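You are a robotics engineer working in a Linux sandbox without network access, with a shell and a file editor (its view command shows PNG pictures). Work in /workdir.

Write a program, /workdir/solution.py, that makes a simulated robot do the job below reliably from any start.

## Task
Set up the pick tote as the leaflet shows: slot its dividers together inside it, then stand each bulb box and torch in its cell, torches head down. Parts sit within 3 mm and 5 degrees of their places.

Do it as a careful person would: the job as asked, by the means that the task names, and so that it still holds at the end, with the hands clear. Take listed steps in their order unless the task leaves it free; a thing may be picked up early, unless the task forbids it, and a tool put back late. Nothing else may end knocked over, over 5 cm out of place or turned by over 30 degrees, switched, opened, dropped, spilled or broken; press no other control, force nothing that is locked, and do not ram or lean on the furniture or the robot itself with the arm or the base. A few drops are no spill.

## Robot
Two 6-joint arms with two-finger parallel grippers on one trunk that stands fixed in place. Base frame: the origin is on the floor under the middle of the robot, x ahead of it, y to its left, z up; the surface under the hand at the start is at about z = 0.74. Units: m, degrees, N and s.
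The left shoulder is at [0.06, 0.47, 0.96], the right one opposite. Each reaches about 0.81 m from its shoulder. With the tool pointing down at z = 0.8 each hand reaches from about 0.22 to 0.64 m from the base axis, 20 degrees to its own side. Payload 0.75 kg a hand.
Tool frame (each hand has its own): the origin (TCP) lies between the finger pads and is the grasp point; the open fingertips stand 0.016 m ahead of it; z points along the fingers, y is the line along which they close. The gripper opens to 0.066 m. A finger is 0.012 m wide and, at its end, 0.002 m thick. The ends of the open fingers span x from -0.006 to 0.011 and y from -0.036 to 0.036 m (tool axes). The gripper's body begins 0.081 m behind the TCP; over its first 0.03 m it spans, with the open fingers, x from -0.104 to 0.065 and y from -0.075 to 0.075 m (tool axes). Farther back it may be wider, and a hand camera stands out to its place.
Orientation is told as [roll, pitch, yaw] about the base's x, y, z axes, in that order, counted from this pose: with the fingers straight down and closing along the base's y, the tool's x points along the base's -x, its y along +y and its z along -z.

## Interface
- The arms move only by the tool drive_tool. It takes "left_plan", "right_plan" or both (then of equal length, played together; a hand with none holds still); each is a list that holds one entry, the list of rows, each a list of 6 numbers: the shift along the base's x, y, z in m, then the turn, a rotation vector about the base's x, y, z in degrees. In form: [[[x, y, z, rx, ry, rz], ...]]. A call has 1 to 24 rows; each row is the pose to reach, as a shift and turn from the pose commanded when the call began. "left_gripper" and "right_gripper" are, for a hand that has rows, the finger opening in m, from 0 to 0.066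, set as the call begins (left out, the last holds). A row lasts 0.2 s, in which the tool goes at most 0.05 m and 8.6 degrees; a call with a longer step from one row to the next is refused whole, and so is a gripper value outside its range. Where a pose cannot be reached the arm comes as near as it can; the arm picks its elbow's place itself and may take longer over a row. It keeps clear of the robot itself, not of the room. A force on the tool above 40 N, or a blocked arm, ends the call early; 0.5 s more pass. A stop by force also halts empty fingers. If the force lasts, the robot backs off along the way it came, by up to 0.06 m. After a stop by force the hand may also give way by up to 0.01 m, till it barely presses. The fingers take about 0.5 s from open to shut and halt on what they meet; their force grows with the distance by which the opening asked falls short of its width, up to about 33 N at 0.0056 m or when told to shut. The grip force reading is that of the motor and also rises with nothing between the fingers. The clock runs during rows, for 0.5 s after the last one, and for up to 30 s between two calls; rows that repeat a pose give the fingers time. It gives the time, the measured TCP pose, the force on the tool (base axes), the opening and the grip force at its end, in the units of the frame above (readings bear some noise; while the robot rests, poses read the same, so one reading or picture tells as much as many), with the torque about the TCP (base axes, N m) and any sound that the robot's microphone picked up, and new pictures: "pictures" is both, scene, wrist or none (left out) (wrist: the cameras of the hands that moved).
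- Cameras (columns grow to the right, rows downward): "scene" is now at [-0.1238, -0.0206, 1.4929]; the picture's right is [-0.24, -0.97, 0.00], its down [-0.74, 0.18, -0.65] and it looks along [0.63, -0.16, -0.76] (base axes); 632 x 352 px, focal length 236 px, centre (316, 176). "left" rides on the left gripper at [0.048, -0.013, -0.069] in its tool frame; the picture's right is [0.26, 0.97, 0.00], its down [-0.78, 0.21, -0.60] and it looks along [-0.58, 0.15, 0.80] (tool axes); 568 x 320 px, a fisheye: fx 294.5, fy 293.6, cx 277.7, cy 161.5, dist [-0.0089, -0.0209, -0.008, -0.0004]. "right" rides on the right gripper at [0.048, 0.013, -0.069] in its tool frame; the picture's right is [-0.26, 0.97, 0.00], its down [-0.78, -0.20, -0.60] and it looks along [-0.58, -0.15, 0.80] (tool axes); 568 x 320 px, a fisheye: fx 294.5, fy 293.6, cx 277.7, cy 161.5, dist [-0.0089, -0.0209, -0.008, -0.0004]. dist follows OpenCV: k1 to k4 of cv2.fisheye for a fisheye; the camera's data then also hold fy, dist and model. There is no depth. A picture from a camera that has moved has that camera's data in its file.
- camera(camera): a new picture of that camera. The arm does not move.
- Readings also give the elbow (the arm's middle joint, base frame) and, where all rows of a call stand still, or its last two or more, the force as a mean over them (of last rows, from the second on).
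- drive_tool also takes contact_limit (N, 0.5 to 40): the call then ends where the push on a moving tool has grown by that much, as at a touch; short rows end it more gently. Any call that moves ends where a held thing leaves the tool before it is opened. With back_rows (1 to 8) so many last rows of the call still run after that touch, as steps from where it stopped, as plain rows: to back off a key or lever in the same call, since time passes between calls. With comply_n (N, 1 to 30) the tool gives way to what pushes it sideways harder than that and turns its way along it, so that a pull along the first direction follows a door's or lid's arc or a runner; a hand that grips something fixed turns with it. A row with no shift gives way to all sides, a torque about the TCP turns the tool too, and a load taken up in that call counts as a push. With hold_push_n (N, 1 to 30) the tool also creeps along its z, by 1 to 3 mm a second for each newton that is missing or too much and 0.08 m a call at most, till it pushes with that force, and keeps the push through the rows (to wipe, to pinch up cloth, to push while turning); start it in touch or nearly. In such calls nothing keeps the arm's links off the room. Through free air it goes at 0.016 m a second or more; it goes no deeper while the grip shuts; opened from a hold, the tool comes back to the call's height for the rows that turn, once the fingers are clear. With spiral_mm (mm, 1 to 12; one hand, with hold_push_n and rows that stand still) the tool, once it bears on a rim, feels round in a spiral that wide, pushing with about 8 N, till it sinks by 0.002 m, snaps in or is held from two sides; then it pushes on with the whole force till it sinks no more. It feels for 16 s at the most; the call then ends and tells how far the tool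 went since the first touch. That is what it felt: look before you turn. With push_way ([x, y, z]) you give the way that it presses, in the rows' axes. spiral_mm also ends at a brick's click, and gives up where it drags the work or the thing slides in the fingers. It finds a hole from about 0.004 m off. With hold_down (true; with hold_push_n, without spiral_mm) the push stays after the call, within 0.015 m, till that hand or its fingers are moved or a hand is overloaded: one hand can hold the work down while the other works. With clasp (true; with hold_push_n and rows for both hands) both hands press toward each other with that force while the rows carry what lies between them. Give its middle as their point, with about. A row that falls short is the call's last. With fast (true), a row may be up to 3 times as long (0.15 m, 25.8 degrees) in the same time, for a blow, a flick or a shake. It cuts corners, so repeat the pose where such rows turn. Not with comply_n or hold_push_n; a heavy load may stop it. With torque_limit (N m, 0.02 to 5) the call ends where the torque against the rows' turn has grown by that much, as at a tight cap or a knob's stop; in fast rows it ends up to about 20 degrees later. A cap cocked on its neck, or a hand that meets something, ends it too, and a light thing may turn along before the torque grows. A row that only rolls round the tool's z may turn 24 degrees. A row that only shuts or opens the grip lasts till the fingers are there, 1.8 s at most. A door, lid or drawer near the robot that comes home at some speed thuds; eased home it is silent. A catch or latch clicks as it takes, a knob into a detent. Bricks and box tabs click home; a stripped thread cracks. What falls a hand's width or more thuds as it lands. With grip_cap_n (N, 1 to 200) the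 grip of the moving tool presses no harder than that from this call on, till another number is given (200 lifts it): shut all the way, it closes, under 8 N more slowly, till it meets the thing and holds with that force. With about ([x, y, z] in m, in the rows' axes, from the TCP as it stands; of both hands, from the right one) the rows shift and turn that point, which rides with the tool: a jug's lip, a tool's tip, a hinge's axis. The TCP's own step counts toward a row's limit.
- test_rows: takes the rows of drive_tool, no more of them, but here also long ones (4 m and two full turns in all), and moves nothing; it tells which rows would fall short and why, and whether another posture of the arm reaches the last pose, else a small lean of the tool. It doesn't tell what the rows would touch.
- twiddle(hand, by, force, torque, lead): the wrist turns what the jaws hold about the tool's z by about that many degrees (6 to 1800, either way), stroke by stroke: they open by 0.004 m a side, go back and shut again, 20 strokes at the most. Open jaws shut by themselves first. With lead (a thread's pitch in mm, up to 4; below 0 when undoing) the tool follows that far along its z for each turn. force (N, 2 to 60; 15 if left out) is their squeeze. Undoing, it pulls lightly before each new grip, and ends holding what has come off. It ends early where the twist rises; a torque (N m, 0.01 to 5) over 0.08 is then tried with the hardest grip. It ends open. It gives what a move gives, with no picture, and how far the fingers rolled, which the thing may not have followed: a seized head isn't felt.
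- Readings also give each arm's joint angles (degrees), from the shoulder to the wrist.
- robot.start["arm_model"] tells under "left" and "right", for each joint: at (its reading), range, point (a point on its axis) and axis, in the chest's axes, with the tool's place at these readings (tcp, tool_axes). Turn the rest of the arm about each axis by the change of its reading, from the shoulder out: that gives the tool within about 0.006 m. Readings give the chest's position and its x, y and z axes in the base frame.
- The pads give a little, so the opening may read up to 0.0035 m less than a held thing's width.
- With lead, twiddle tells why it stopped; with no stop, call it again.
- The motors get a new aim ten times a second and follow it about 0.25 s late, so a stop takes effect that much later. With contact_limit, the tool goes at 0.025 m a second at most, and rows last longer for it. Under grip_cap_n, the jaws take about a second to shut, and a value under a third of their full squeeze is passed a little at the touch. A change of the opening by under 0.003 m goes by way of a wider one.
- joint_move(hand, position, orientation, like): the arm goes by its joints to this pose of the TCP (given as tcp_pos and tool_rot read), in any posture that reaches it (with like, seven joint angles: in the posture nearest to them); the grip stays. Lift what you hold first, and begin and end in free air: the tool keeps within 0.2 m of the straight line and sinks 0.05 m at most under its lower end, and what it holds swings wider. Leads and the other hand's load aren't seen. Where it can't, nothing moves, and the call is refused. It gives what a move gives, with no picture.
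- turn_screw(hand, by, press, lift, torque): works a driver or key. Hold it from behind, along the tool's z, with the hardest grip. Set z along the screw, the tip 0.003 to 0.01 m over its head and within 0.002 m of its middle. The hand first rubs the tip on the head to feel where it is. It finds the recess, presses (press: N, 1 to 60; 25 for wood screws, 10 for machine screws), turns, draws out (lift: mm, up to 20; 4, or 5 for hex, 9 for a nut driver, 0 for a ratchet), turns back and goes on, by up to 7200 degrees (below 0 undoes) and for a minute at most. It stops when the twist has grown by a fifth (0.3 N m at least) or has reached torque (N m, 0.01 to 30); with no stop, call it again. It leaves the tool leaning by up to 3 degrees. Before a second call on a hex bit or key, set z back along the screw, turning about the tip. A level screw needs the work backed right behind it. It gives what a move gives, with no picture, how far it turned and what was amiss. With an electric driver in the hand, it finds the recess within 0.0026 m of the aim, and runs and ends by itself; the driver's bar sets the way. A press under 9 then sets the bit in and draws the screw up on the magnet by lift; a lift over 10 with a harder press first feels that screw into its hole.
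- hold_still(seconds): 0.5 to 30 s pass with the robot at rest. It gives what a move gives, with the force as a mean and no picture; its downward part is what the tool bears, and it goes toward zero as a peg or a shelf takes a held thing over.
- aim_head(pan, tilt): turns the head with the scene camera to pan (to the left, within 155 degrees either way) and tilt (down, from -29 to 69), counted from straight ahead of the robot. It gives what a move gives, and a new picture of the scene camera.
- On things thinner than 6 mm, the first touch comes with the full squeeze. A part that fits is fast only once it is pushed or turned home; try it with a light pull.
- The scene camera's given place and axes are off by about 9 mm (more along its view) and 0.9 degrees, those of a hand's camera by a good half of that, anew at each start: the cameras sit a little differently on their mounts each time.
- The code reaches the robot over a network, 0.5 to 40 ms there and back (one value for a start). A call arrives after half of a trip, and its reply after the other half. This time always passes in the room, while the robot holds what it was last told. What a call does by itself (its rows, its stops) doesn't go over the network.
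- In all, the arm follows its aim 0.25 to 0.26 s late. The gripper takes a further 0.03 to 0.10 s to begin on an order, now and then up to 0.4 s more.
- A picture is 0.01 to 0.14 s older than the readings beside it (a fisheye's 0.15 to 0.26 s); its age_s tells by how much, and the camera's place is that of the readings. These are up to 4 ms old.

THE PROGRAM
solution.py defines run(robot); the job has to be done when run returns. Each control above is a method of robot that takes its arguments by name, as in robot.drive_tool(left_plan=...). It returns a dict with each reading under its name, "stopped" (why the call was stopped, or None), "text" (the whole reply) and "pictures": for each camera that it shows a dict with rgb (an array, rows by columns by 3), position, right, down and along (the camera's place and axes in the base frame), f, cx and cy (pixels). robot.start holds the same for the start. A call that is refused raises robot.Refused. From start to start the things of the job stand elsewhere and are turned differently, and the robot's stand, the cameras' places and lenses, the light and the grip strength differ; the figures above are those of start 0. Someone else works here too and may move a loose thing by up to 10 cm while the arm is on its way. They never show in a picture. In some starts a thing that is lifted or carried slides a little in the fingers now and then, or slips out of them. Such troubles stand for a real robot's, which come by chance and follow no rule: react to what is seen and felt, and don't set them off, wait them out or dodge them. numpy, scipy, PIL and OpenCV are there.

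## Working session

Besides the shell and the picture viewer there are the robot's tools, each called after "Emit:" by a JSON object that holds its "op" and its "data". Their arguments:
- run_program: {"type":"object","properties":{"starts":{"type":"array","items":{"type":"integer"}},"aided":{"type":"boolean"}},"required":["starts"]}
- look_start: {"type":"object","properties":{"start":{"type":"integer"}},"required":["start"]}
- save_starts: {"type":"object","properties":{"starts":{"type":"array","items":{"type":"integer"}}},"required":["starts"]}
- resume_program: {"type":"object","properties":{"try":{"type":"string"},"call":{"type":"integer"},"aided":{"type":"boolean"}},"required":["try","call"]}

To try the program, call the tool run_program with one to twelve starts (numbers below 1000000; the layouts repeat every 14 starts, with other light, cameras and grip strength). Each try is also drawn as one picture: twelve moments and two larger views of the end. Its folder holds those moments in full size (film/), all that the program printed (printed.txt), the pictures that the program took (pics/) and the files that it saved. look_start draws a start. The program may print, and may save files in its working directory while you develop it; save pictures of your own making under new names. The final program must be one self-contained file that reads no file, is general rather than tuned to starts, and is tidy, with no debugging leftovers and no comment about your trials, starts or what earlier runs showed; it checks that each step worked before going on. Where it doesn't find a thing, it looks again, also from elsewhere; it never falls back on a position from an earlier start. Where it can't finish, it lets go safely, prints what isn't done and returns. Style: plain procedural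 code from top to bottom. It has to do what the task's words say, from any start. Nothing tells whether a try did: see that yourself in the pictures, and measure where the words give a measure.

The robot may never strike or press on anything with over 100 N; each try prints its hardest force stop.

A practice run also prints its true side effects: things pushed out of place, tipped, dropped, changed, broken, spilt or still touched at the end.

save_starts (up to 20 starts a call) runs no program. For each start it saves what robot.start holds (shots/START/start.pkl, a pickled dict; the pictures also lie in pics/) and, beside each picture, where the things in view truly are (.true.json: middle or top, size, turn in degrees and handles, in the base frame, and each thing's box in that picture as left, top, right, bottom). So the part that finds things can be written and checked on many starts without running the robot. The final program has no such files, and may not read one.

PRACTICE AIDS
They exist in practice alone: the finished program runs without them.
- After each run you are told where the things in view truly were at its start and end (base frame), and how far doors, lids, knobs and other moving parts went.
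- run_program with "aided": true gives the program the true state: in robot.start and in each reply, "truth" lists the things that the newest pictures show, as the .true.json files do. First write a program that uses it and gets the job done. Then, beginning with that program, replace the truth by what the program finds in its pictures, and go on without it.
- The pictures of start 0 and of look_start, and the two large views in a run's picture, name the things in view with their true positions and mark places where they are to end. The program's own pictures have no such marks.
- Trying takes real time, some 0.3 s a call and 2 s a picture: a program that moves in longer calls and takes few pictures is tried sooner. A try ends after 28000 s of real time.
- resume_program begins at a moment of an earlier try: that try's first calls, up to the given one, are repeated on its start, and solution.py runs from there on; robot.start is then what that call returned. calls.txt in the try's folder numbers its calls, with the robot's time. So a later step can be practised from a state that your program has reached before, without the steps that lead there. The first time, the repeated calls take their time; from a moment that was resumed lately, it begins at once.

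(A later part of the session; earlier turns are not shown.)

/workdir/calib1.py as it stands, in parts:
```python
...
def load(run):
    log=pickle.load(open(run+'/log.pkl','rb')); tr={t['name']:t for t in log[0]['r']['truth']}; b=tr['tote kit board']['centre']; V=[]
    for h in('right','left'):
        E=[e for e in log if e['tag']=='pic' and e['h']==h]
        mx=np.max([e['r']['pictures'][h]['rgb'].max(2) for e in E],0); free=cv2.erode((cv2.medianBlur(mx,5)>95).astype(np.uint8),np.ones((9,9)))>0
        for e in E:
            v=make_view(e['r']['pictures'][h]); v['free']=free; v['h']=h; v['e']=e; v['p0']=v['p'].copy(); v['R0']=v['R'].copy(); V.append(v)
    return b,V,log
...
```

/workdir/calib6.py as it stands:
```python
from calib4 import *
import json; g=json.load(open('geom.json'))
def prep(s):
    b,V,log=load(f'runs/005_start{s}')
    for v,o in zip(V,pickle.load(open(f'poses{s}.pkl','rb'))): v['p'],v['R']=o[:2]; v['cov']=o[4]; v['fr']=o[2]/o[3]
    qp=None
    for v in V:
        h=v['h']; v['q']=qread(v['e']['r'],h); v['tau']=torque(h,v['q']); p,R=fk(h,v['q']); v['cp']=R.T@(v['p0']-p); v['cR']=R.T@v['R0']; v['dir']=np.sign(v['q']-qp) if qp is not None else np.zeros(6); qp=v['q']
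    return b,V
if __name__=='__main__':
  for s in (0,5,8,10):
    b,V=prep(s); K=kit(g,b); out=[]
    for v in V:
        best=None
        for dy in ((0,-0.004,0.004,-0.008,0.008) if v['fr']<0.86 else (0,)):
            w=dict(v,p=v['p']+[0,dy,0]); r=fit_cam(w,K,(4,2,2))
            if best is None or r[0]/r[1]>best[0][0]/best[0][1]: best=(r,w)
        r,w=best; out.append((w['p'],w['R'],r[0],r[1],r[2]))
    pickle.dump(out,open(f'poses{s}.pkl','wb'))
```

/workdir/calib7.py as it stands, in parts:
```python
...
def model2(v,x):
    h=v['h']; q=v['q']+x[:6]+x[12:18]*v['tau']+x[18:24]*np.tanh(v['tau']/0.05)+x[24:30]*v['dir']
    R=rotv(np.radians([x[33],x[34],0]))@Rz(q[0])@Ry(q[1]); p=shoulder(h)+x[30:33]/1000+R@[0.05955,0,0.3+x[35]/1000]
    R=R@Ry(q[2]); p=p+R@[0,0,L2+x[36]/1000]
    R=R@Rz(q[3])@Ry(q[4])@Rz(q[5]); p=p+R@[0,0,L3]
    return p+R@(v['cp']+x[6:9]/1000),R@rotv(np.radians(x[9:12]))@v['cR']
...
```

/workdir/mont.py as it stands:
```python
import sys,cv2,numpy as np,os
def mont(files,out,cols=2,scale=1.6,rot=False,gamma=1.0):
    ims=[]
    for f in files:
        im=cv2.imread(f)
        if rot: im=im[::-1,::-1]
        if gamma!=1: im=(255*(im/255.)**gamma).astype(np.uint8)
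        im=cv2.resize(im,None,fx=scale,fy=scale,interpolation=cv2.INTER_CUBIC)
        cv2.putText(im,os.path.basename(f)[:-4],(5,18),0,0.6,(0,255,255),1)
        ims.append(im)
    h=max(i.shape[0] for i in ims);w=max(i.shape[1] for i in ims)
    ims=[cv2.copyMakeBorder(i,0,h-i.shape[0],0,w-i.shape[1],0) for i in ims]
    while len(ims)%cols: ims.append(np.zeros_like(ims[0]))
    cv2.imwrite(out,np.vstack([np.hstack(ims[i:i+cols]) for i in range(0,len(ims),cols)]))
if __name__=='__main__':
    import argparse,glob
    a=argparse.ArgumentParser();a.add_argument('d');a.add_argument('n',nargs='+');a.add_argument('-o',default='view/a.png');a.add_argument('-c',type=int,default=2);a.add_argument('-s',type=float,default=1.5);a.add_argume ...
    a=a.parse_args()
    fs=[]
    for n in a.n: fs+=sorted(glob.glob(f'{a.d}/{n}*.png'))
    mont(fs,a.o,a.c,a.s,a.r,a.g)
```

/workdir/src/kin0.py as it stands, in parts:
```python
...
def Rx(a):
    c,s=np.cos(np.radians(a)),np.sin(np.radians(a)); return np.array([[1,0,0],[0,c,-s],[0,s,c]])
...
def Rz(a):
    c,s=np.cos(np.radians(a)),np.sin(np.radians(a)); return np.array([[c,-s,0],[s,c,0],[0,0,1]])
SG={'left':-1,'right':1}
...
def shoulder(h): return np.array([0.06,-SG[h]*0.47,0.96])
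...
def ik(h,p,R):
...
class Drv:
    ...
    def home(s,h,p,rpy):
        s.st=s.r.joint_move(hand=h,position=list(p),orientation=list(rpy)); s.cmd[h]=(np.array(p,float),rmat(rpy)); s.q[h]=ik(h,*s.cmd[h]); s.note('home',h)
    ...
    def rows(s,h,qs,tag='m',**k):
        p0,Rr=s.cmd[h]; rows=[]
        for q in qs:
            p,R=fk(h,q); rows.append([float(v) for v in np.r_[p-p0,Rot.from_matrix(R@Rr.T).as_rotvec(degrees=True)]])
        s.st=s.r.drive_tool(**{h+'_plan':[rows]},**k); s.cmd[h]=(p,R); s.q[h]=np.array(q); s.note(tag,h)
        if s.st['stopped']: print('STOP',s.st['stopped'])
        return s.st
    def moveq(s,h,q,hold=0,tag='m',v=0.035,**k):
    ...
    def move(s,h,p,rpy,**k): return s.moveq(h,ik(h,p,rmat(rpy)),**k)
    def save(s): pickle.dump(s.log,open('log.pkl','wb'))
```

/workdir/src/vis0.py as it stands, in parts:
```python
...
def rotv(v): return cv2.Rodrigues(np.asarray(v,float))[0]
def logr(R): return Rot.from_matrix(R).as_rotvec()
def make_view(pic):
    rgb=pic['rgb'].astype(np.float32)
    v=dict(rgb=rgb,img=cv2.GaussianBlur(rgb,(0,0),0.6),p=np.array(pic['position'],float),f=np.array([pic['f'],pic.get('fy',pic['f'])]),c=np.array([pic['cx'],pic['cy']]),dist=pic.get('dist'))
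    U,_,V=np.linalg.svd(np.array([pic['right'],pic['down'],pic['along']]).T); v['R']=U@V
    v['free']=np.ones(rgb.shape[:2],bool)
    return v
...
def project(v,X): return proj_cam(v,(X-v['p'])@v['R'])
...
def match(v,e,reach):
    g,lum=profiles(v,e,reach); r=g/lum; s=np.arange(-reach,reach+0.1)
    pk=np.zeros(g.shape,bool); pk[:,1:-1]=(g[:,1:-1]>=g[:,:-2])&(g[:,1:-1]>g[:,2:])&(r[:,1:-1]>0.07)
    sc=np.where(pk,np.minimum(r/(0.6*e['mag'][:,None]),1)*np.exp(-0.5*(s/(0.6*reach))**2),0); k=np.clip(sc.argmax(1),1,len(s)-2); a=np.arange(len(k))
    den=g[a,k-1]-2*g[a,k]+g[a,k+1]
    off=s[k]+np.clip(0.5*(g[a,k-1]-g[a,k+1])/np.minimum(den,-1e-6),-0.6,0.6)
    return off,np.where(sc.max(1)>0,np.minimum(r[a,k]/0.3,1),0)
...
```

```bash
cd /workdir
cat src/kin0.py > solution.py; cat >> solution.py <<'E'
def aim(h,target,cam,up_yaw):
    # tool pose whose camera sits at cam and looks at target
    s=SG[h]; C=Rot.from_euler('ZYZ',[-s*165.13,36.67,-90],degrees=True).as_matrix()
    best=None
    z=np.array(target)-cam; z/=np.linalg.norm(z); 
    for a in range(0,360,10):
        x=np.cross(z,[0.01,0.02,1]); x/=np.linalg.norm(x); y=np.cross(z,x)
        Rc=np.c_[x,y,z]@Rz(a)@Rx(-10); R=Rc@C.T; p=np.array(cam)-R@[0.0478,s*0.0126,-0.0688]; q=ik(h,p,R)
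        if q is None or q[4]<20 or q[4]>118 or abs(q[5])>165 or abs(q[3])>120 or q[2]<22: continue
        c=R[2,2]+abs(q[3])/300
        if best is None or c<best[0]: best=(c,q)
    return best and best[1]
def run(robot):
    d=Drv(robot)
    tr={t['name']:t for t in robot.start['truth']}
    b=np.array(tr['tote kit board']['centre'])
    d.log.append(dict(tag='start',r=robot.start))
    d.home('left',[0.25,0.4,1.05],[0,0,0]); d.home('right',[0.25,-0.4,1.05],[0,0,0])
    for h in ('right','left'):
        d.move(h,[b[0]+0.08,b[1]-SG[h]*0.22,0.95],[0,-10,0])
        for w in (0.066,0.05,0.035,0.02,0.008,0.0):
            d.rows(h,[d.q[h]]*4,tag='fing',pictures='wrist',**{h+'_gripper':w})
        d.rows(h,[d.q[h]]*2,**{h+'_gripper':0.066})
        d.move(h,[0.25,-SG[h]*0.4,1.05],[0,0,0])
    # the left gripper seen by the right camera
    for yaw in (0,-90,-140):
        d.move('left',[0.42,0.17,0.93],[0,0,yaw])
        q=aim('right',[0.42,0.17,1.02],[0.38,-0.10,1.10],0)
        d.moveq('right',q,hold=1,tag='grip',pictures='wrist')
    d.move('left',[0.25,0.4,1.05],[0,0,0])
    for tg,cam in (([0.72,b[1]-0.05,0.85],[0.45,-0.35,1.05]),([0.72,b[1]-0.1,0.8],[0.62,-0.48,1.05]),([0.62,b[1]-0.55,0.76],[0.5,-0.45,1.05]),([0.62,b[1]-0.55,0.76],[0.42,-0.7,1.0]),([0.47,-0.36,0.8],[0.3,-0.4,0.97]),([0.42,-0.55,0.76],[0.36,-0.52,0.97])):
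        q=aim('right',tg,cam,0)
        if q is None: print('no',tg,cam); continue
        d.moveq('right',q,hold=1,tag='obj',pictures='wrist')
    d.move('right',[0.25,-0.4,1.05],[0,0,0])
    d.save()
E
```

```text
(no output)
```

Emit:
{"op": "run_program", "data": {"starts": [0,8], "aided": true}}

```text
start 0: the program ran to its end; ended at 73 s after 34 calls; force stops 0; side effects: none; picture: runs/006_start0/film.png
truly, at the start (base frame, m): long divider middle [0.343, -0.08, 0.774], turned -90.0 degrees; short divider middle [0.383, 0.125, 0.774], turned -90.0 degrees; short divider middle [0.458, 0.125, 0.774], turned -90.0 degrees; short divider middle [0.533, 0.125, 0.774], turned -90.0 degrees; candle bulb box middle [0.379, -0.261, 0.796], turned 159.0 degrees; candle bulb box middle [0.32, 0.166, 0.796], turned -107.0 degrees; oven bulb box middle [0.385, 0.263, 0.796], turned -165.0 degrees; fridge bulb box middle [0.618, -0.317, 0.792], turned -123.0 degrees; red pocket torch middle [0.491, -0.394, 0.805], turned 166.0 degrees; green pocket torch middle [0.455, -0.326, 0.805], turned -179.0 degrees; green pocket torch middle [0.397, -0.579, 0.757], turned 155.0 degrees; red pocket torch middle [0.569, -0.191, 0.805], turned -176.0 degrees; pick tote middle [0.466, -0.08, 0.777], turned -90.0 degrees; tote kit board middle [0.443, -0.08, 0.751], turned -90.0 degrees
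truly, at the end (base frame, m): long divider middle [0.343, -0.08, 0.774], turned -90.0 degrees; short divider middle [0.383, 0.125, 0.774], turned -90.0 degrees; short divider middle [0.458, 0.125, 0.774], turned -90.0 degrees; short divider middle [0.533, 0.125, 0.774], turned -90.0 degrees; candle bulb box middle [0.379, -0.261, 0.796], turned 159.0 degrees; candle bulb box middle [0.32, 0.166, 0.796], turned -107.0 degrees; oven bulb box middle [0.385, 0.263, 0.796], turned -165.0 degrees; fridge bulb box middle [0.618, -0.317, 0.792], turned -123.0 degrees; red pocket torch middle [0.491, -0.394, 0.805], turned 166.0 degrees; green pocket torch middle [0.455, -0.326, 0.805], turned -179.0 degrees; green pocket torch middle [0.397, -0.579, 0.757], turned 155.0 degrees; red pocket torch middle [0.569, -0.191, 0.805], turned -176.0 degrees; shipping label middle [0.543, 0.465, 0.815], turned -90.0 degrees; label feeder middle [0.569, 0.465, 0.777], turned -90.0 degrees

start 8: the program ran to its end; ended at 72 s after 34 calls; force stops 0; side effects: none; picture: runs/006_start8/film.png
truly, at the start (base frame, m): long divider middle [0.343, -0.03, 0.774], turned -90.0 degrees; short divider middle [0.383, 0.175, 0.774], turned -90.0 degrees; short divider middle [0.458, 0.175, 0.774], turned -90.0 degrees; short divider middle [0.533, 0.175, 0.774], turned -90.0 degrees; candle bulb box middle [0.337, -0.36, 0.796], turned -5.0 degrees; candle bulb box middle [0.618, 0.333, 0.792], turned 32.0 degrees; oven bulb box middle [0.522, 0.339, 0.796], turned -167.0 degrees; fridge bulb box middle [0.432, -0.197, 0.796], turned 17.0 degrees; red pocket torch middle [0.579, -0.11, 0.805], turned -56.0 degrees; green pocket torch middle [0.617, -0.206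, 0.796], turned -36.0 degrees; green pocket torch middle [0.528, -0.215, 0.805], turned 14.0 degrees; red pocket torch middle [0.689, -0.395, 0.757], turned 96.0 degrees; pick tote middle [0.465, -0.03, 0.777], turned -90.0 degrees; tote kit board middle [0.443, -0.03, 0.751], turned -90.0 degrees; shipping label middle [0.543, 0.515, 0.815], turned -90.0 degrees; label feeder middle [0.569, 0.515, 0.777], turned -90.0 degrees
truly, at the end (base frame, m): long divider middle [0.343, -0.03, 0.774], turned -90.0 degrees; short divider middle [0.383, 0.175, 0.774], turned -90.0 degrees; short divider middle [0.458, 0.175, 0.774], turned -90.0 degrees; short divider middle [0.533, 0.175, 0.774], turned -90.0 degrees; candle bulb box middle [0.337, -0.36, 0.796], turned -5.0 degrees; candle bulb box middle [0.618, 0.333, 0.792], turned 32.0 degrees; oven bulb box middle [0.522, 0.339, 0.796], turned -167.0 degrees; fridge bulb box middle [0.432, -0.197, 0.796], turned 17.0 degrees; red pocket torch middle [0.579, -0.11, 0.805], turned -56.0 degrees; green pocket torch middle [0.617, -0.206, 0.796], turned -36.0 degrees; green pocket torch middle [0.528, -0.215, 0.805], turned 14.0 degrees; red pocket torch middle [0.689, -0.395, 0.757], turned 96.0 degrees; shipping label middle [0.543, 0.515, 0.815], turned -90.0 degrees; label feeder middle [0.569, 0.515, 0.777], turned -90.0 degrees
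```

```bash
cd /workdir; cat runs/006_start0/printed.txt; ls runs/006_start0/pics/*.png | xargs -n1 basename | tr '\n' ' '; python3 - <<'E'
import glob
from mont import mont
f=sorted(glob.glob('runs/006_start0/pics/*.png'))[3:]
mont(f[12:],'view/a.png',3,1.1,False,0.7)
mont(f[:6],'view/b.png',3,1.1,False,0.6)
E
```

```text
000_left.png 000_right.png 000_scene.png 005_right.png 006_right.png 007_right.png 008_right.png 010_right.png 011_right.png 016_left.png 017_left.png 019_left.png 020_left.png 021_left.png 022_left.png 028_right.png 031_right.png 033_right.png 036_right.png 037_right.png 039_right.png 040_right.png 042_right.png 043_right.png 
```

View /workdir/view/a.png

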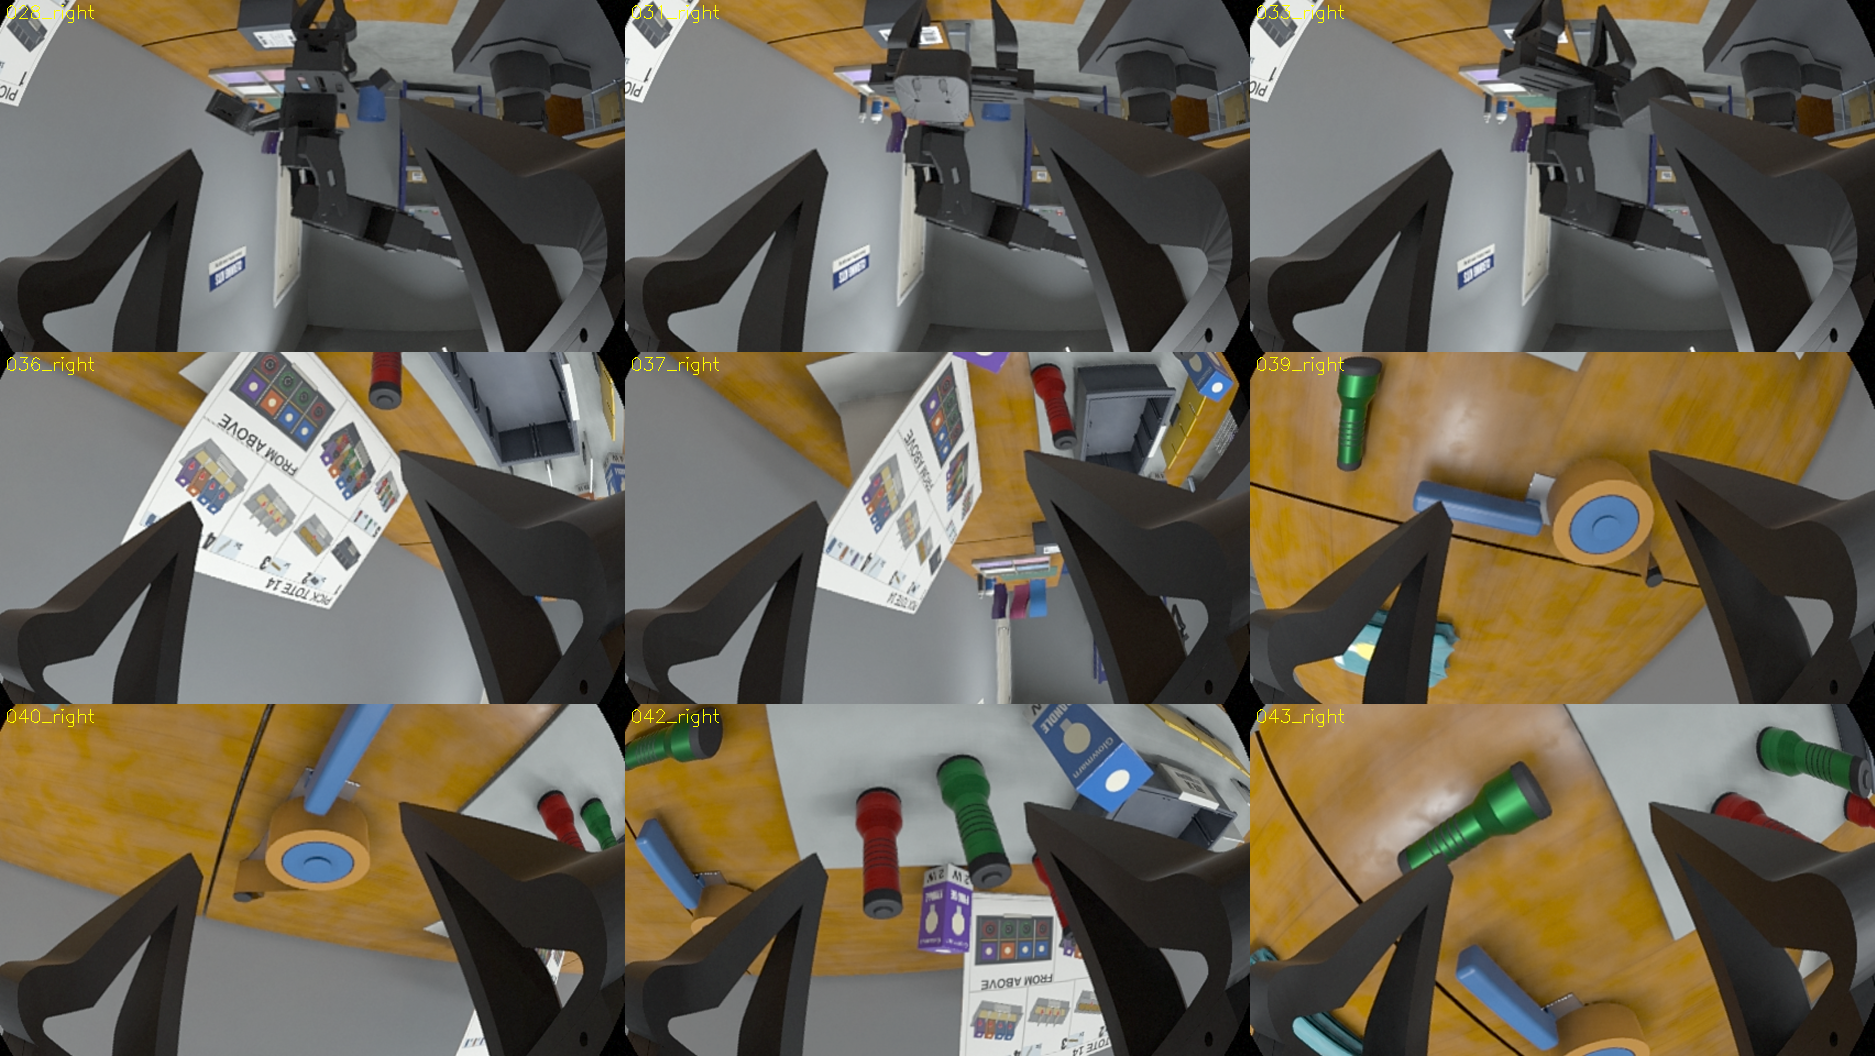

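View /workdir/view/b.png

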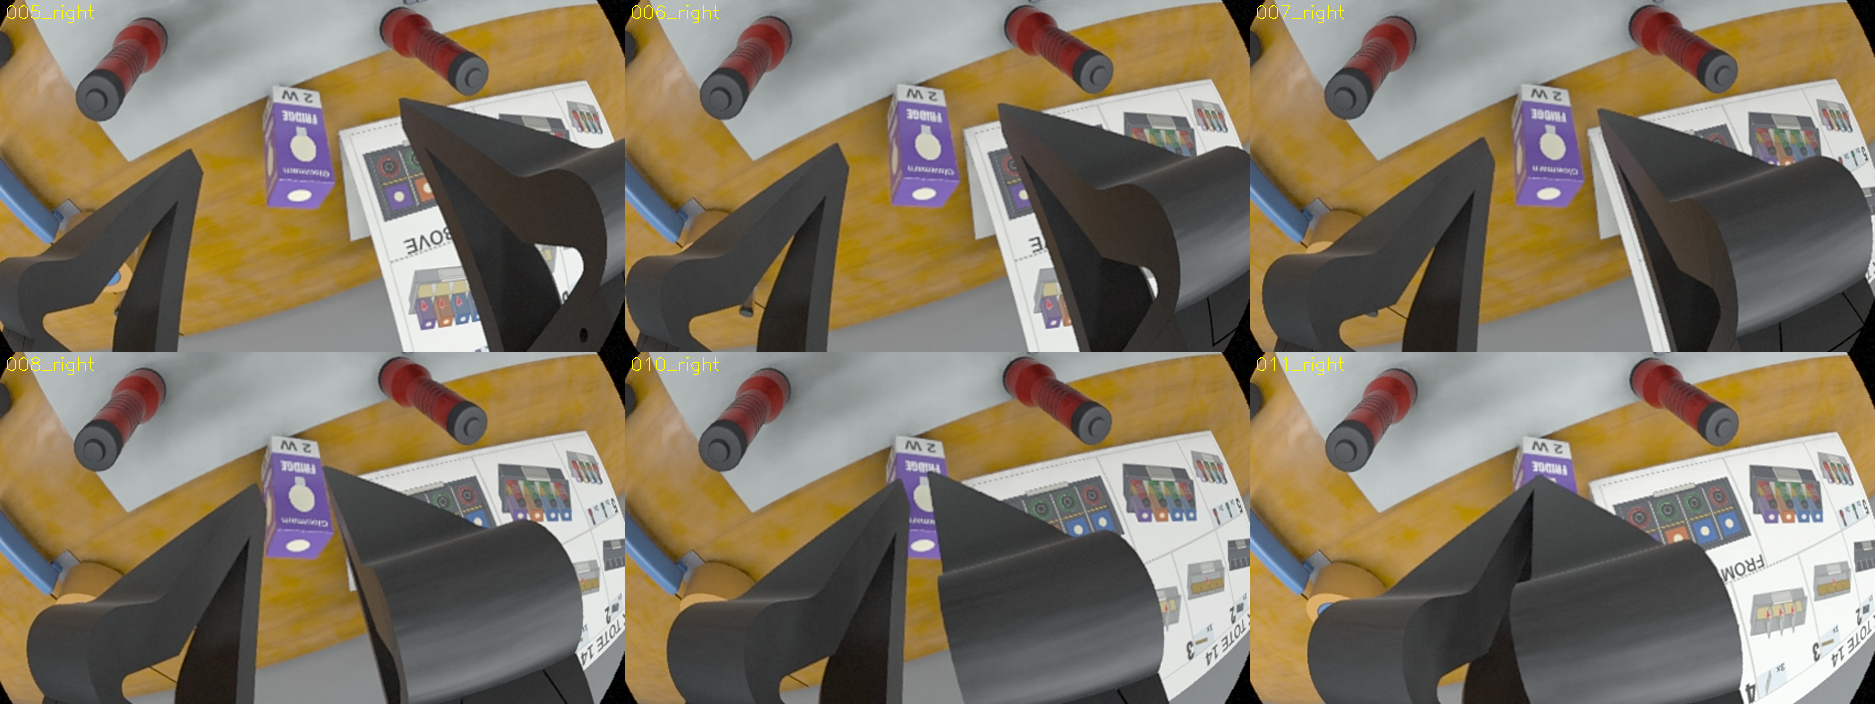

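```bash
cd /workdir; cat > calib8.py <<'E'
from calib7 import *
CAM={h:(np.array([0.0478,SG[h]*0.0126,-0.0688]),Rot.from_euler('ZYZ',[-SG[h]*165.13,36.67,-90],degrees=True).as_matrix()) for h in SG}
def armcal(s,h,V):
    A=[v for v in V if v['h']==h and v['fr']>0.75]
    def res(x): return np.array([np.r_[(v['p']-p)*1000,np.degrees(logr(v['R']@R.T))] for v in A for p,R in[model2(v,x)]])
    e=1e-4; sg=[5]*6+[8]*3+[1]*3+[e]*12+[1]*6+[10]*3+[1,1,1,1]
    return least_squares(lambda x:np.r_[(res(x)/[.5,.5,.5,.15,.15,.15]).ravel(),x/sg],np.zeros(37),loss='soft_l1').x
if __name__=='__main__':
    cal={}
    for s in (0,5,8,10):
        b,V=prep(s)
        for h in SG: cal[s,h]=armcal(s,h,V)
    pickle.dump(cal,open('cal.pkl','wb'))
E
python3 calib8.py
cat > calib9.py <<'E'
from calib8 import *
cal=pickle.load(open('cal.pkl','rb'))
# finger: tip x half, tip thickness, tip z, inner -x at z=-.03, inner +x, outer x at z=-.015, outer t
F0=np.array([0.006,0.001,0.016,0.016,0.016,0.013,0.015,0.0,0.006])
def segs(F,w,o):
    a,tt,zt,xb,xa,xc,tb,dw,a2=F; out=[]
    for s in(-1,1):
        y=s*(w/2+dw); P=lambda x,t,z:np.array([x,y+s*t,z])
        inner=s*(o[1]-y)<-0.006; outer=s*(o[1]-y)>0.003
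        if w>0.015:
            if inner: out+=[(P(-a2,0,zt),P(-xb,0,-0.03),P(0,0.004,0)),(P(-a2,0,zt),P(a,0,zt),P(0,0,0))]
            if outer: out+=[(P(a,0,zt),P(xa,0,-0.03),P(0.008,0.004,0)),]
        out.append((P(a,tt,zt),P(xc,tb,-0.015),P(0.006,0,0)))
    return out
D=[]
for s in (0,8):
    log=pickle.load(open(f'runs/006_start{s}/log.pkl','rb'))
    for e in log:
        if e['tag']=='fing': D.append(((s,e['h']),make_view(e['r']['pictures'][e['h']]),e['r'][e['h']+'_grip_width']))
for s in (0,5,8,10):
    b,V,log=load(f'runs/005_start{s}')
    for v in V[::6]: D.append(((s,v['h']),v,0.066))
print([d[2] for d in D[:12]])
keys=list(cal); fr=np.linspace(0.08,0.92,14)
def pts(x,key,v,w,o=None):
    m=x[9+6*keys.index(key):][:6]; cp,cR=CAM[key[1]]; v['p']=cp+cal[key][6:9]/1000+m[:3]; v['R']=rotv(m[3:])@rotv(np.radians(cal[key][9:12]))@cR
    S=np.array(segs(x[:9],w,cp+cal[key][6:9]/1000)); X=S[:,:1]+fr[None,:,None]*(S[:,1:2]-S[:,:1])
    uv=project(v,X); t=project(v,X+1e-3*(S[:,1:2]-S[:,:1]))-uv; t/=np.linalg.norm(t,axis=-1,keepdims=True); n=t[...,::-1]*[-1,1]
    n*=np.sign(((uv-project(v,S[:,2:]))*n).sum(-1).mean(1))[:,None,None]
    return uv.reshape(-1,2),t.reshape(-1,2),n.reshape(-1,2)
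x=np.r_[F0,np.zeros(48)]; x0=x.copy(); sg=np.r_[0.0002,0.002,0.003,0.01,0.01,0.01,0.01,0.001,0.002,np.tile([0.001,0.001,0.002,0.002,0.002,0.01],8)]
for reach in(16,12,8,5,3,3,2,2):
    M=[]
    for key,v,w in D:
        uv,t,n=pts(x,key,v,w); e=dict(uv=uv,t=t,n=n,d=np.full((len(uv),3),0.577),mag=np.full(len(uv),1.0)); off,wt=match(v,e,reach); M.append((uv+n*off[:,None],n,wt))
    f=lambda x:np.concatenate([((pts(x,key,v,w)[0]-m[0])*m[1]).sum(1)*m[2] for (key,v,w),m in zip(D,M)]+[(x-x0)/sg*2])
    r=least_squares(f,x,loss='cauchy',f_scale=reach/5,x_scale=sg,max_nfev=4); x=r.x; print(reach,np.median(np.abs(r.fun)),x[:9]*1000,flush=True)
print(x[9:].reshape(-1,6)*[1000,1000,1000,57,57,57])
ims=[]
for key,v,w in [D[i] for i in(0,3,5,12,19,21)]:
    im=cv2.resize((255*(v['rgb']/255)**0.6).astype(np.uint8)[...,::-1],None,fx=1.5,fy=1.5)
    for u in pts(x,key,v,w)[0]: cv2.circle(im,tuple(((u+.5)*1.5).astype(int)),1,(0,255,0),-1)
    ims.append(im[60:420,100:750])
cv2.imwrite('view/a.png',np.vstack([np.hstack(ims[:3]),np.hstack(ims[3:])]))
E
python3 calib9.py
```

```text
[0.066, 0.05, 0.035, 0.02, 0.008, 0.0, 0.066, 0.05, 0.035, 0.02, 0.008, 0.0]Traceback (most recent call last):
  File "/workdir/calib9.py", line 37, in <module>
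    r=least_squares(f,x,loss='cauchy',f_scale=reach/5,x_scale=sg,max_nfev=4); x=r.x; print(reach,np.median(np.abs(r.fun)),x[:9]*1000,flush=True)
    return func(*args, **kwargs)
    result = trf(vector_fun.fun, vector_fun.jac, x0, f0, J0, lb, ub, ftol, xtol,
                 gtol, max_nfev, x_scale, loss_function, tr_solver,
                 tr_options.copy(), verbose, callback=callback_wrapped)
    return trf_no_bounds(
        fun, jac, x0, f0, J0, ftol, xtol, gtol, max_nfev, x_scale,
        loss_function, tr_solver, tr_options, verbose, callback=callback)
    f_new = fun(x_new)
    self._update_fun()
    ~~~~~~~~~~~~~~~~^^
    self.f = self.fun_wrapped(xp_copy(self.x))
             ~~~~~~~~~~~~~~~~^^^^^^^^^^^^^^^^^
    return np.atleast_1d(self.fun(x))
                         ~~~~~~~~^^^
    return self.f(x, *self.args, **self.kwargs)
           ~~~~~~^^^^^^^^^^^^^^^^^^^^^^^^^^^^^^
  File "/workdir/calib9.py", line 36, in <lambda>
    f=lambda x:np.concatenate([((pts(x,key,v,w)[0]-m[0])*m[1]).sum(1)*m[2] for (key,v,w),m in zip(D,M)]+[(x-x0)/sg*2])
                                 ~~~~~~~~~~~~~~~~~^~~~~
ValueError: operands could not be broadcast together with shapes (70,2) (56,2) 
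```

View /workdir/view/a.png

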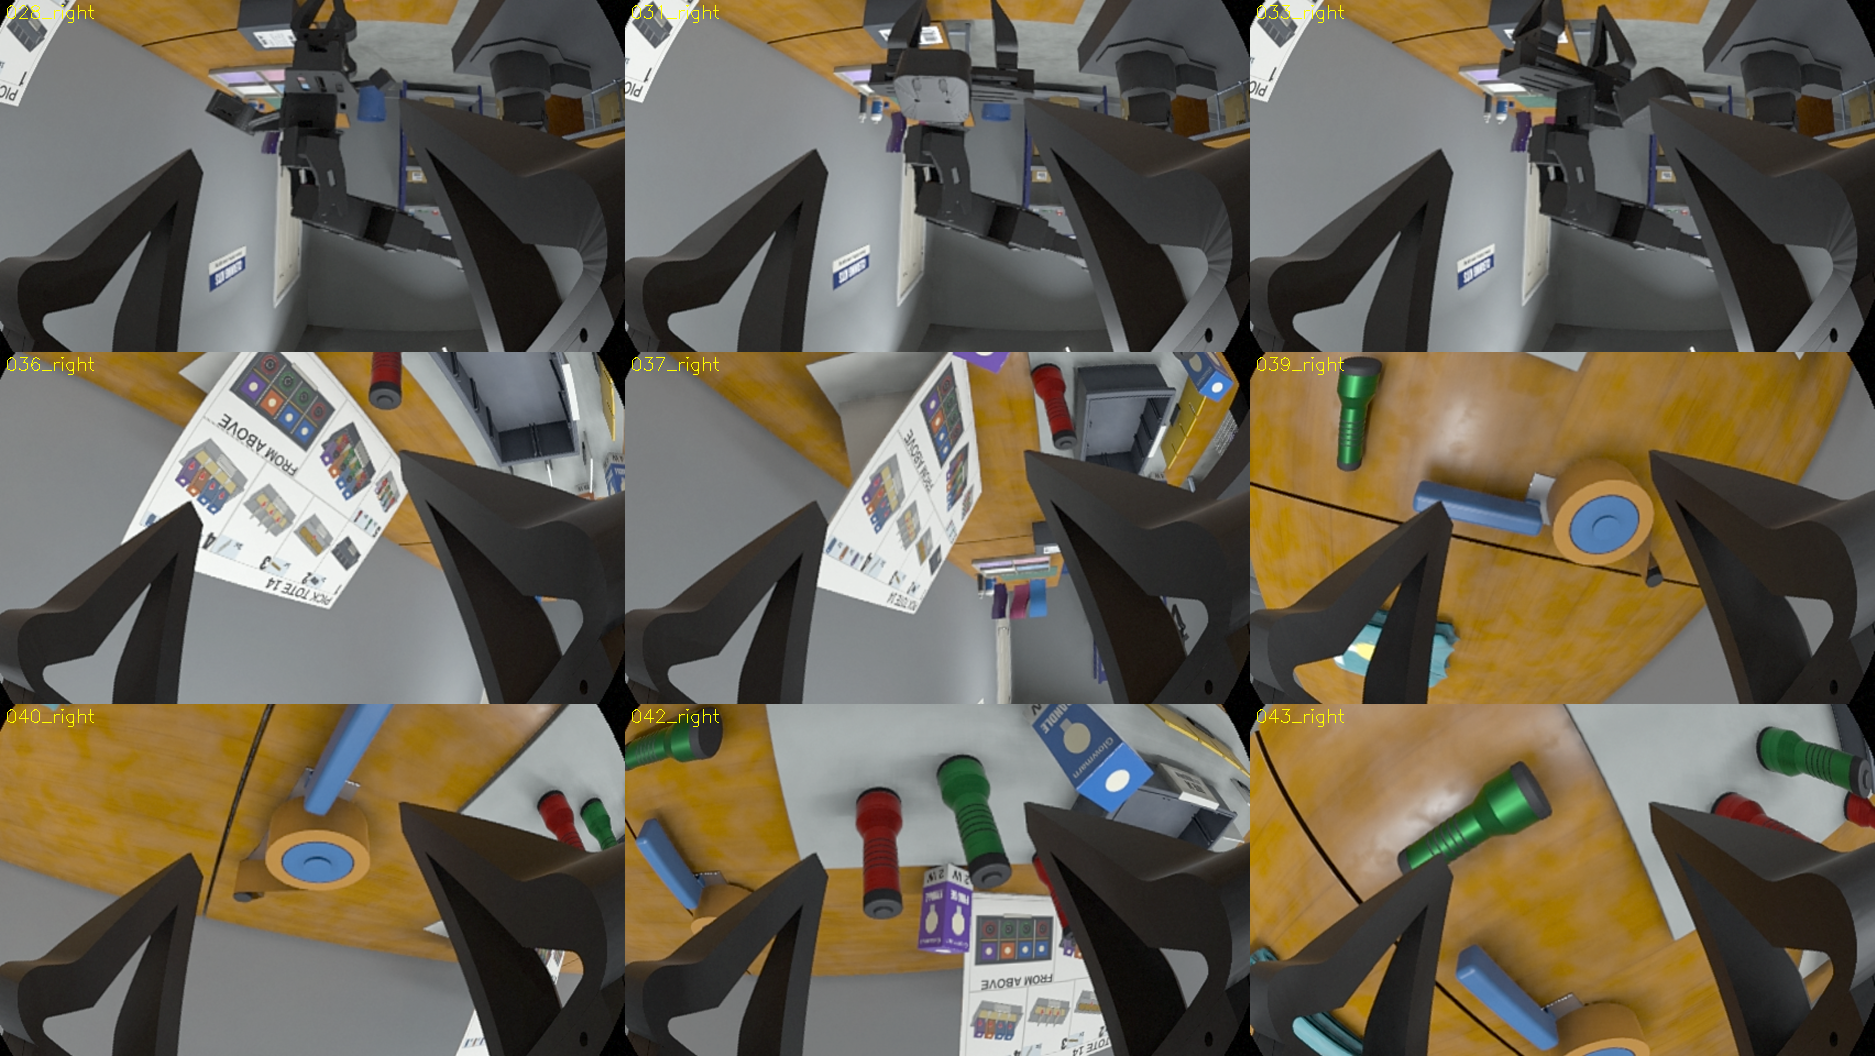

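```bash
cd /workdir; sed -i 's/inner=s\*(o\[1\]-y)<-0.006; outer=s\*(o\[1\]-y)>0.003/inner=s*(o[1]-s*w\/2)<-0.006; outer=s*(o[1]-s*w\/2)>0.003/' calib9.py; python3 calib9.py && cp view/a.png view/f.png
```

```text
[0.066, 0.05, 0.035, 0.02, 0.008, 0.0, 0.066, 0.05, 0.035, 0.02, 0.008, 0.0]
16 5.8827718001068225 [ 6.  1. 16. 16. 16. 13. 15.  0.  6.]
12 5.29253444297526 [ 6.  1. 16. 16. 16. 13. 15.  0.  6.]
8 1.4460460517673244 [ 6.  1. 16. 16. 16. 13. 15.  0.  6.]
5 0.06040860980695236 [ 6.17  1.45 16.03 16.69 13.86  6.58 26.05  0.1   7.31]
3 0.0 [ 6.17  1.48 15.99 16.53 14.    5.33 27.67  0.06  7.27]
3 0.0 [ 6.04  2.47 15.95 16.61 14.7   3.53 30.23 -0.03  6.96]
2 0.0 [ 5.99  3.02 15.85 16.47 11.27  3.51 29.45 -0.05  6.85]
2 0.0 [  5.99   3.31  15.84  16.74 -74.02   3.2   29.07  -0.05   6.37]
[[ 0.06  0.61 -0.33 -0.01 -0.    0.98]
 [-0.41 -0.61  0.14 -0.   -0.01 -0.56]
 [-0.56  0.49  0.06 -0.    0.    0.82]
 [-0.68 -0.19  0.17  0.   -0.01 -0.09]
 [-0.52 -0.2  -0.    0.01 -0.   -0.37]
 [-5.    0.07 -1.58  0.3   3.29 -0.38]
 [-0.8   0.03 -0.04  0.    0.01  0.4 ]
 [-0.49 -0.33  0.12  0.   -0.   -0.18]]
```

View /workdir/view/f.png

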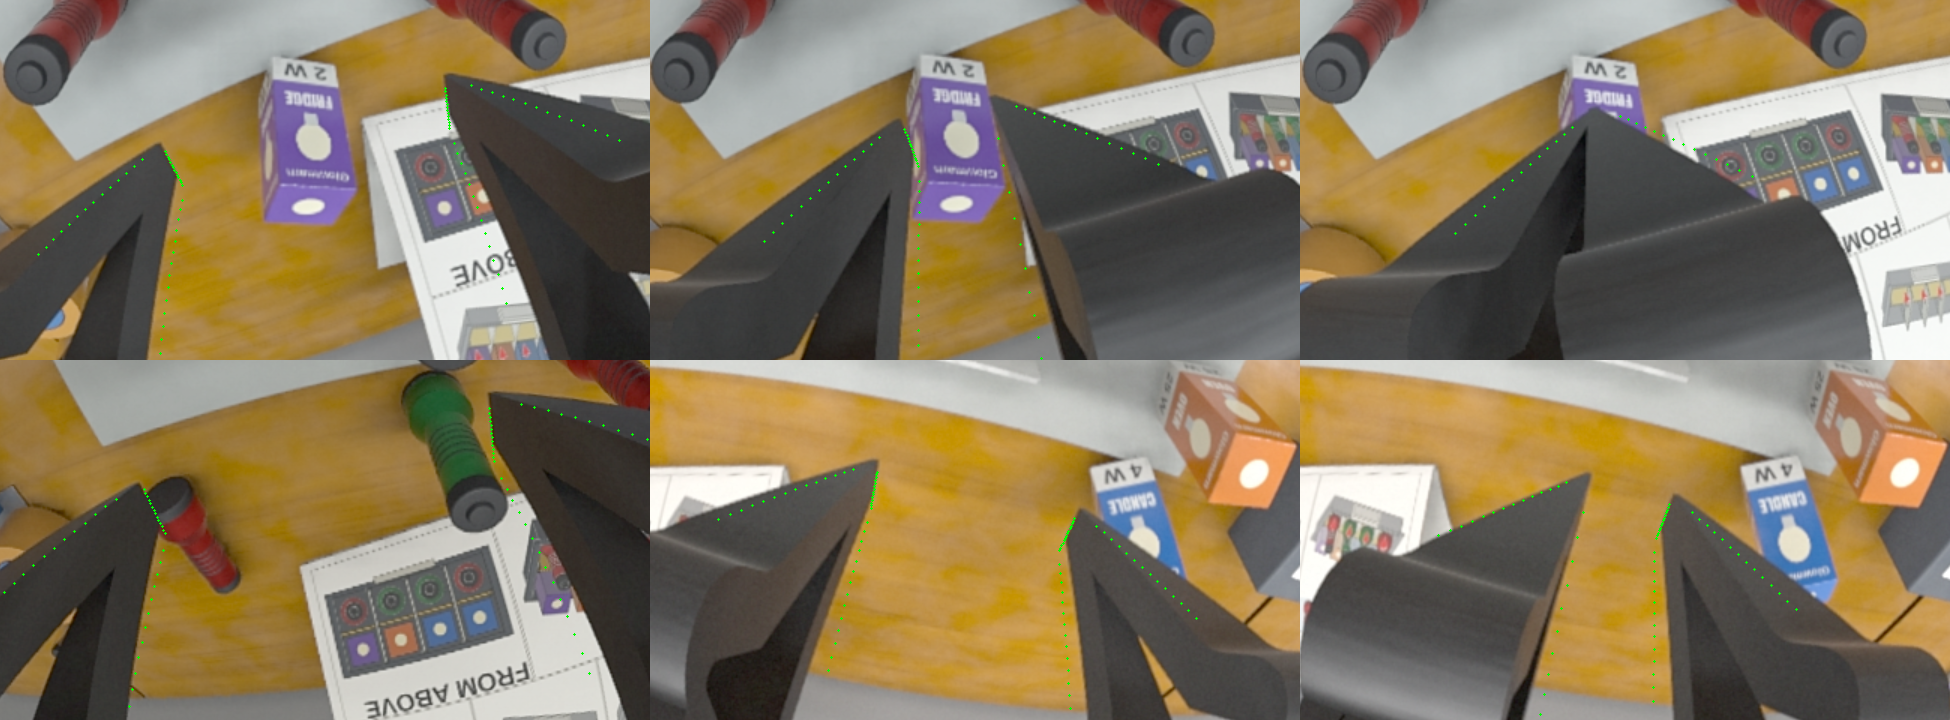

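```bash
cd /workdir; python3 - <<'E'
s=open('calib9.py').read()
s=s.replace("F0=np.array([0.006,0.001,0.016,0.016,0.016,0.013,0.015,0.0,0.006])","F0=np.array([0.006,0.001,0.016,0.006,0.022,0.017,0.015,0.0,0.006])")
s=s.replace("""    r=least_squares(f,x,loss='cauchy',f_scale=reach/5,x_scale=sg,max_nfev=4); x=r.x; print(reach,np.median(np.abs(r.fun)),x[:9]*1000,flush=True)""",
"""    r0=f(x); J=np.stack([(f(x+np.eye(57)[i]*1e-6)-r0)/1e-6 for i in range(57)],1); dx=np.zeros(57)
    for k in range(8):
        r=r0+J@dx; w_=1/(1+(r/(reach/4))**2); w_[-57:]=1; dx=-np.linalg.solve((J.T*w_)@J,(J.T*w_)@r0)
    x=x+dx; print(reach,np.median(np.abs(r[r0!=0])),np.mean(r0!=0),x[:9]*1000,flush=True)""")
open('calib9.py','w').write(s)
E
python3 calib9.py && python3 -c "
import cv2; cv2.imwrite('view/f.png',cv2.resize(cv2.imread('view/a.png'),None,fx=.8,fy=.8,interpolation=cv2.INTER_AREA))"
```

```text
[0.066, 0.05, 0.035, 0.02, 0.008, 0.0, 0.066, 0.05, 0.035, 0.02, 0.008, 0.0]
16 0.7063280326010579 0.9776835527783977 [ 6.29 -0.76 18.8  12.12 22.27 14.38 11.11  1.3   5.09]
12 0.5525167122020409 0.9870564606114707 [ 6.42 -1.   18.91 13.2  16.81 14.01 12.05  1.17  4.48]
8 0.5016938959849819 0.9756750725284534 [ 6.47 -0.77 18.4  13.21  9.69 13.8  12.39  0.98  4.24]
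5 0.3828904241608919 0.9535817897790672 [ 6.48 -0.04 17.83 13.31  3.54 13.69 12.77  0.77  3.88]
3 0.2112466326247665 0.8960053559473332 [ 6.48  1.21 16.94 13.33 14.79 13.47 13.64  0.41  3.4 ]
3 0.16422292056992055 0.8759205534478911 [ 6.49  1.5  16.65 13.36 13.42 13.28 14.23  0.29  3.27]
2 0.12788395525102741 0.8058469091720598 [ 6.48  1.89 16.48 13.28 20.89 13.17 14.73  0.22  3.25]
2 0.1248684369958094 0.797812988172283 [ 6.47  2.01 16.42 13.24 21.49 13.16 14.82  0.19  3.23]
[[-1.56 -0.29 -0.41  0.03 -0.03 -0.21]
 [-1.59 -0.11  0.01 -0.02 -0.02 -0.  ]
 [-1.49 -0.02  0.04  0.02 -0.04  0.09]
 [-1.62 -0.04  0.21  0.01 -0.02  0.  ]
 [-1.58 -0.   -0.15 -0.   -0.01 -0.01]
 [-1.61  0.1   0.18 -0.05 -0.06  0.49]
 [-1.42 -0.66 -0.24  0.06 -0.04 -0.63]
 [-1.55 -0.12  0.15  0.02 -0.02  0.01]]
```

View /workdir/view/f.png

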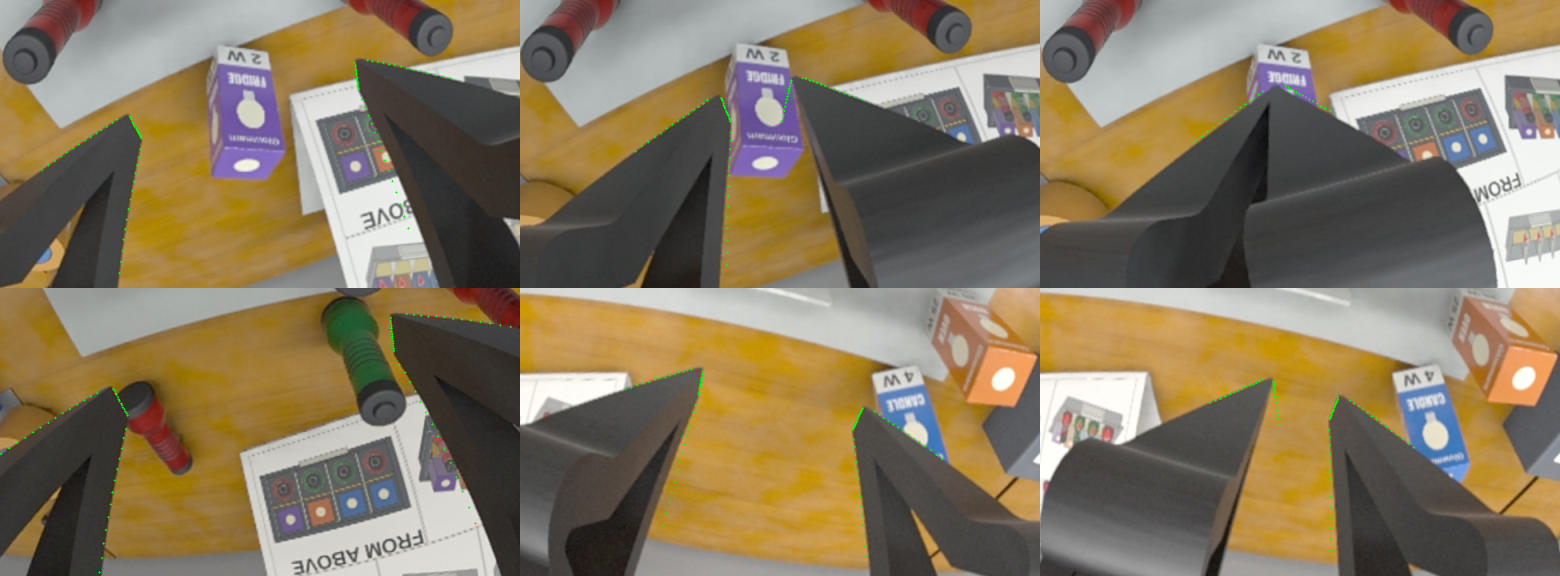

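```bash
cd /workdir; python3 - <<'E'
s=open('calib9.py').read()
s=s.replace("F0=np.array([0.006,0.001,0.016,0.006,0.022,0.017,0.015,0.0,0.006])","F0=np.array([0.008,0.002,0.016,0.006,0.003,0.0147,0.015,0.0,0.002])")
s=s.replace("P(-xb,0,-0.03),P(0,0.004,0)","P(-xb,xa,-0.03),P(0,0.006,0)").replace("            if outer: out+=[(P(a,0,zt),P(xa,0,-0.03),P(0.008,0.004,0)),]\n","").replace("<-0.006; outer","<-0.014; outer")
s=s.replace("sg=np.r_[0.0002,","sg=np.r_[0.003,").replace("np.tile([0.001,0.001,0.002,0.002,0.002,0.01],8)","np.tile([0.0004,0.0004,0.0006,0.002,0.002,0.01],8)")
open('calib9.py','w').write(s)
E
python3 calib9.py && python3 -c "
import cv2; cv2.imwrite('view/f.png',cv2.resize(cv2.imread('view/a.png'),None,fx=.8,fy=.8,interpolation=cv2.INTER_AREA))"
```

```text
[0.066, 0.05, 0.035, 0.02, 0.008, 0.0, 0.066, 0.05, 0.035, 0.02, 0.008, 0.0]
16 0.4699289584835096 0.9748905782077862 [ 8.51  0.8  16.32  3.63 -0.24 15.14 13.88  0.09  3.61]
12 0.17574340174292136 0.9831835982492513 [ 8.59  1.15 15.92 12.82  2.88 15.04 14.24 -0.01  1.89]
8 0.1159307642746629 0.9739691315365123 [ 8.61  1.32 15.78 16.78  4.13 14.97 14.45 -0.09  1.41]
5 0.0979577605207699 0.9573830914535821 [ 8.57  1.51 15.76 17.3   4.3  14.84 14.78 -0.08  1.38]
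3 0.08941520648779702 0.9394148813637411 [ 8.51  1.69 15.78 17.47  4.37 14.72 15.12 -0.07  1.41]
3 0.08963020933347704 0.9382630730246487 [ 8.49  1.73 15.78 17.51  4.39 14.7  15.17 -0.07  1.41]
2 0.08350921106699852 0.9092375028795209 [ 8.44  1.86 15.8  17.59  4.42 14.65 15.3  -0.06  1.43]
2 0.08248140069704146 0.9076249712047916 [ 8.44  1.87 15.8  17.6   4.42 14.64 15.33 -0.06  1.44]
[[-0.02 -0.22 -0.33  0.   -0.01 -0.16]
 [-0.07 -0.15  0.1   0.01  0.01 -0.02]
 [ 0.08 -0.01 -0.01 -0.01 -0.    0.11]
 [-0.04 -0.1   0.18  0.02 -0.   -0.01]
 [-0.05  0.06 -0.04 -0.02  0.   -0.  ]
 [-0.02  0.13  0.11 -0.01 -0.02  0.47]
 [ 0.08 -0.5  -0.13  0.07  0.01 -0.54]
 [ 0.03 -0.15  0.11  0.03  0.    0.01]]
```

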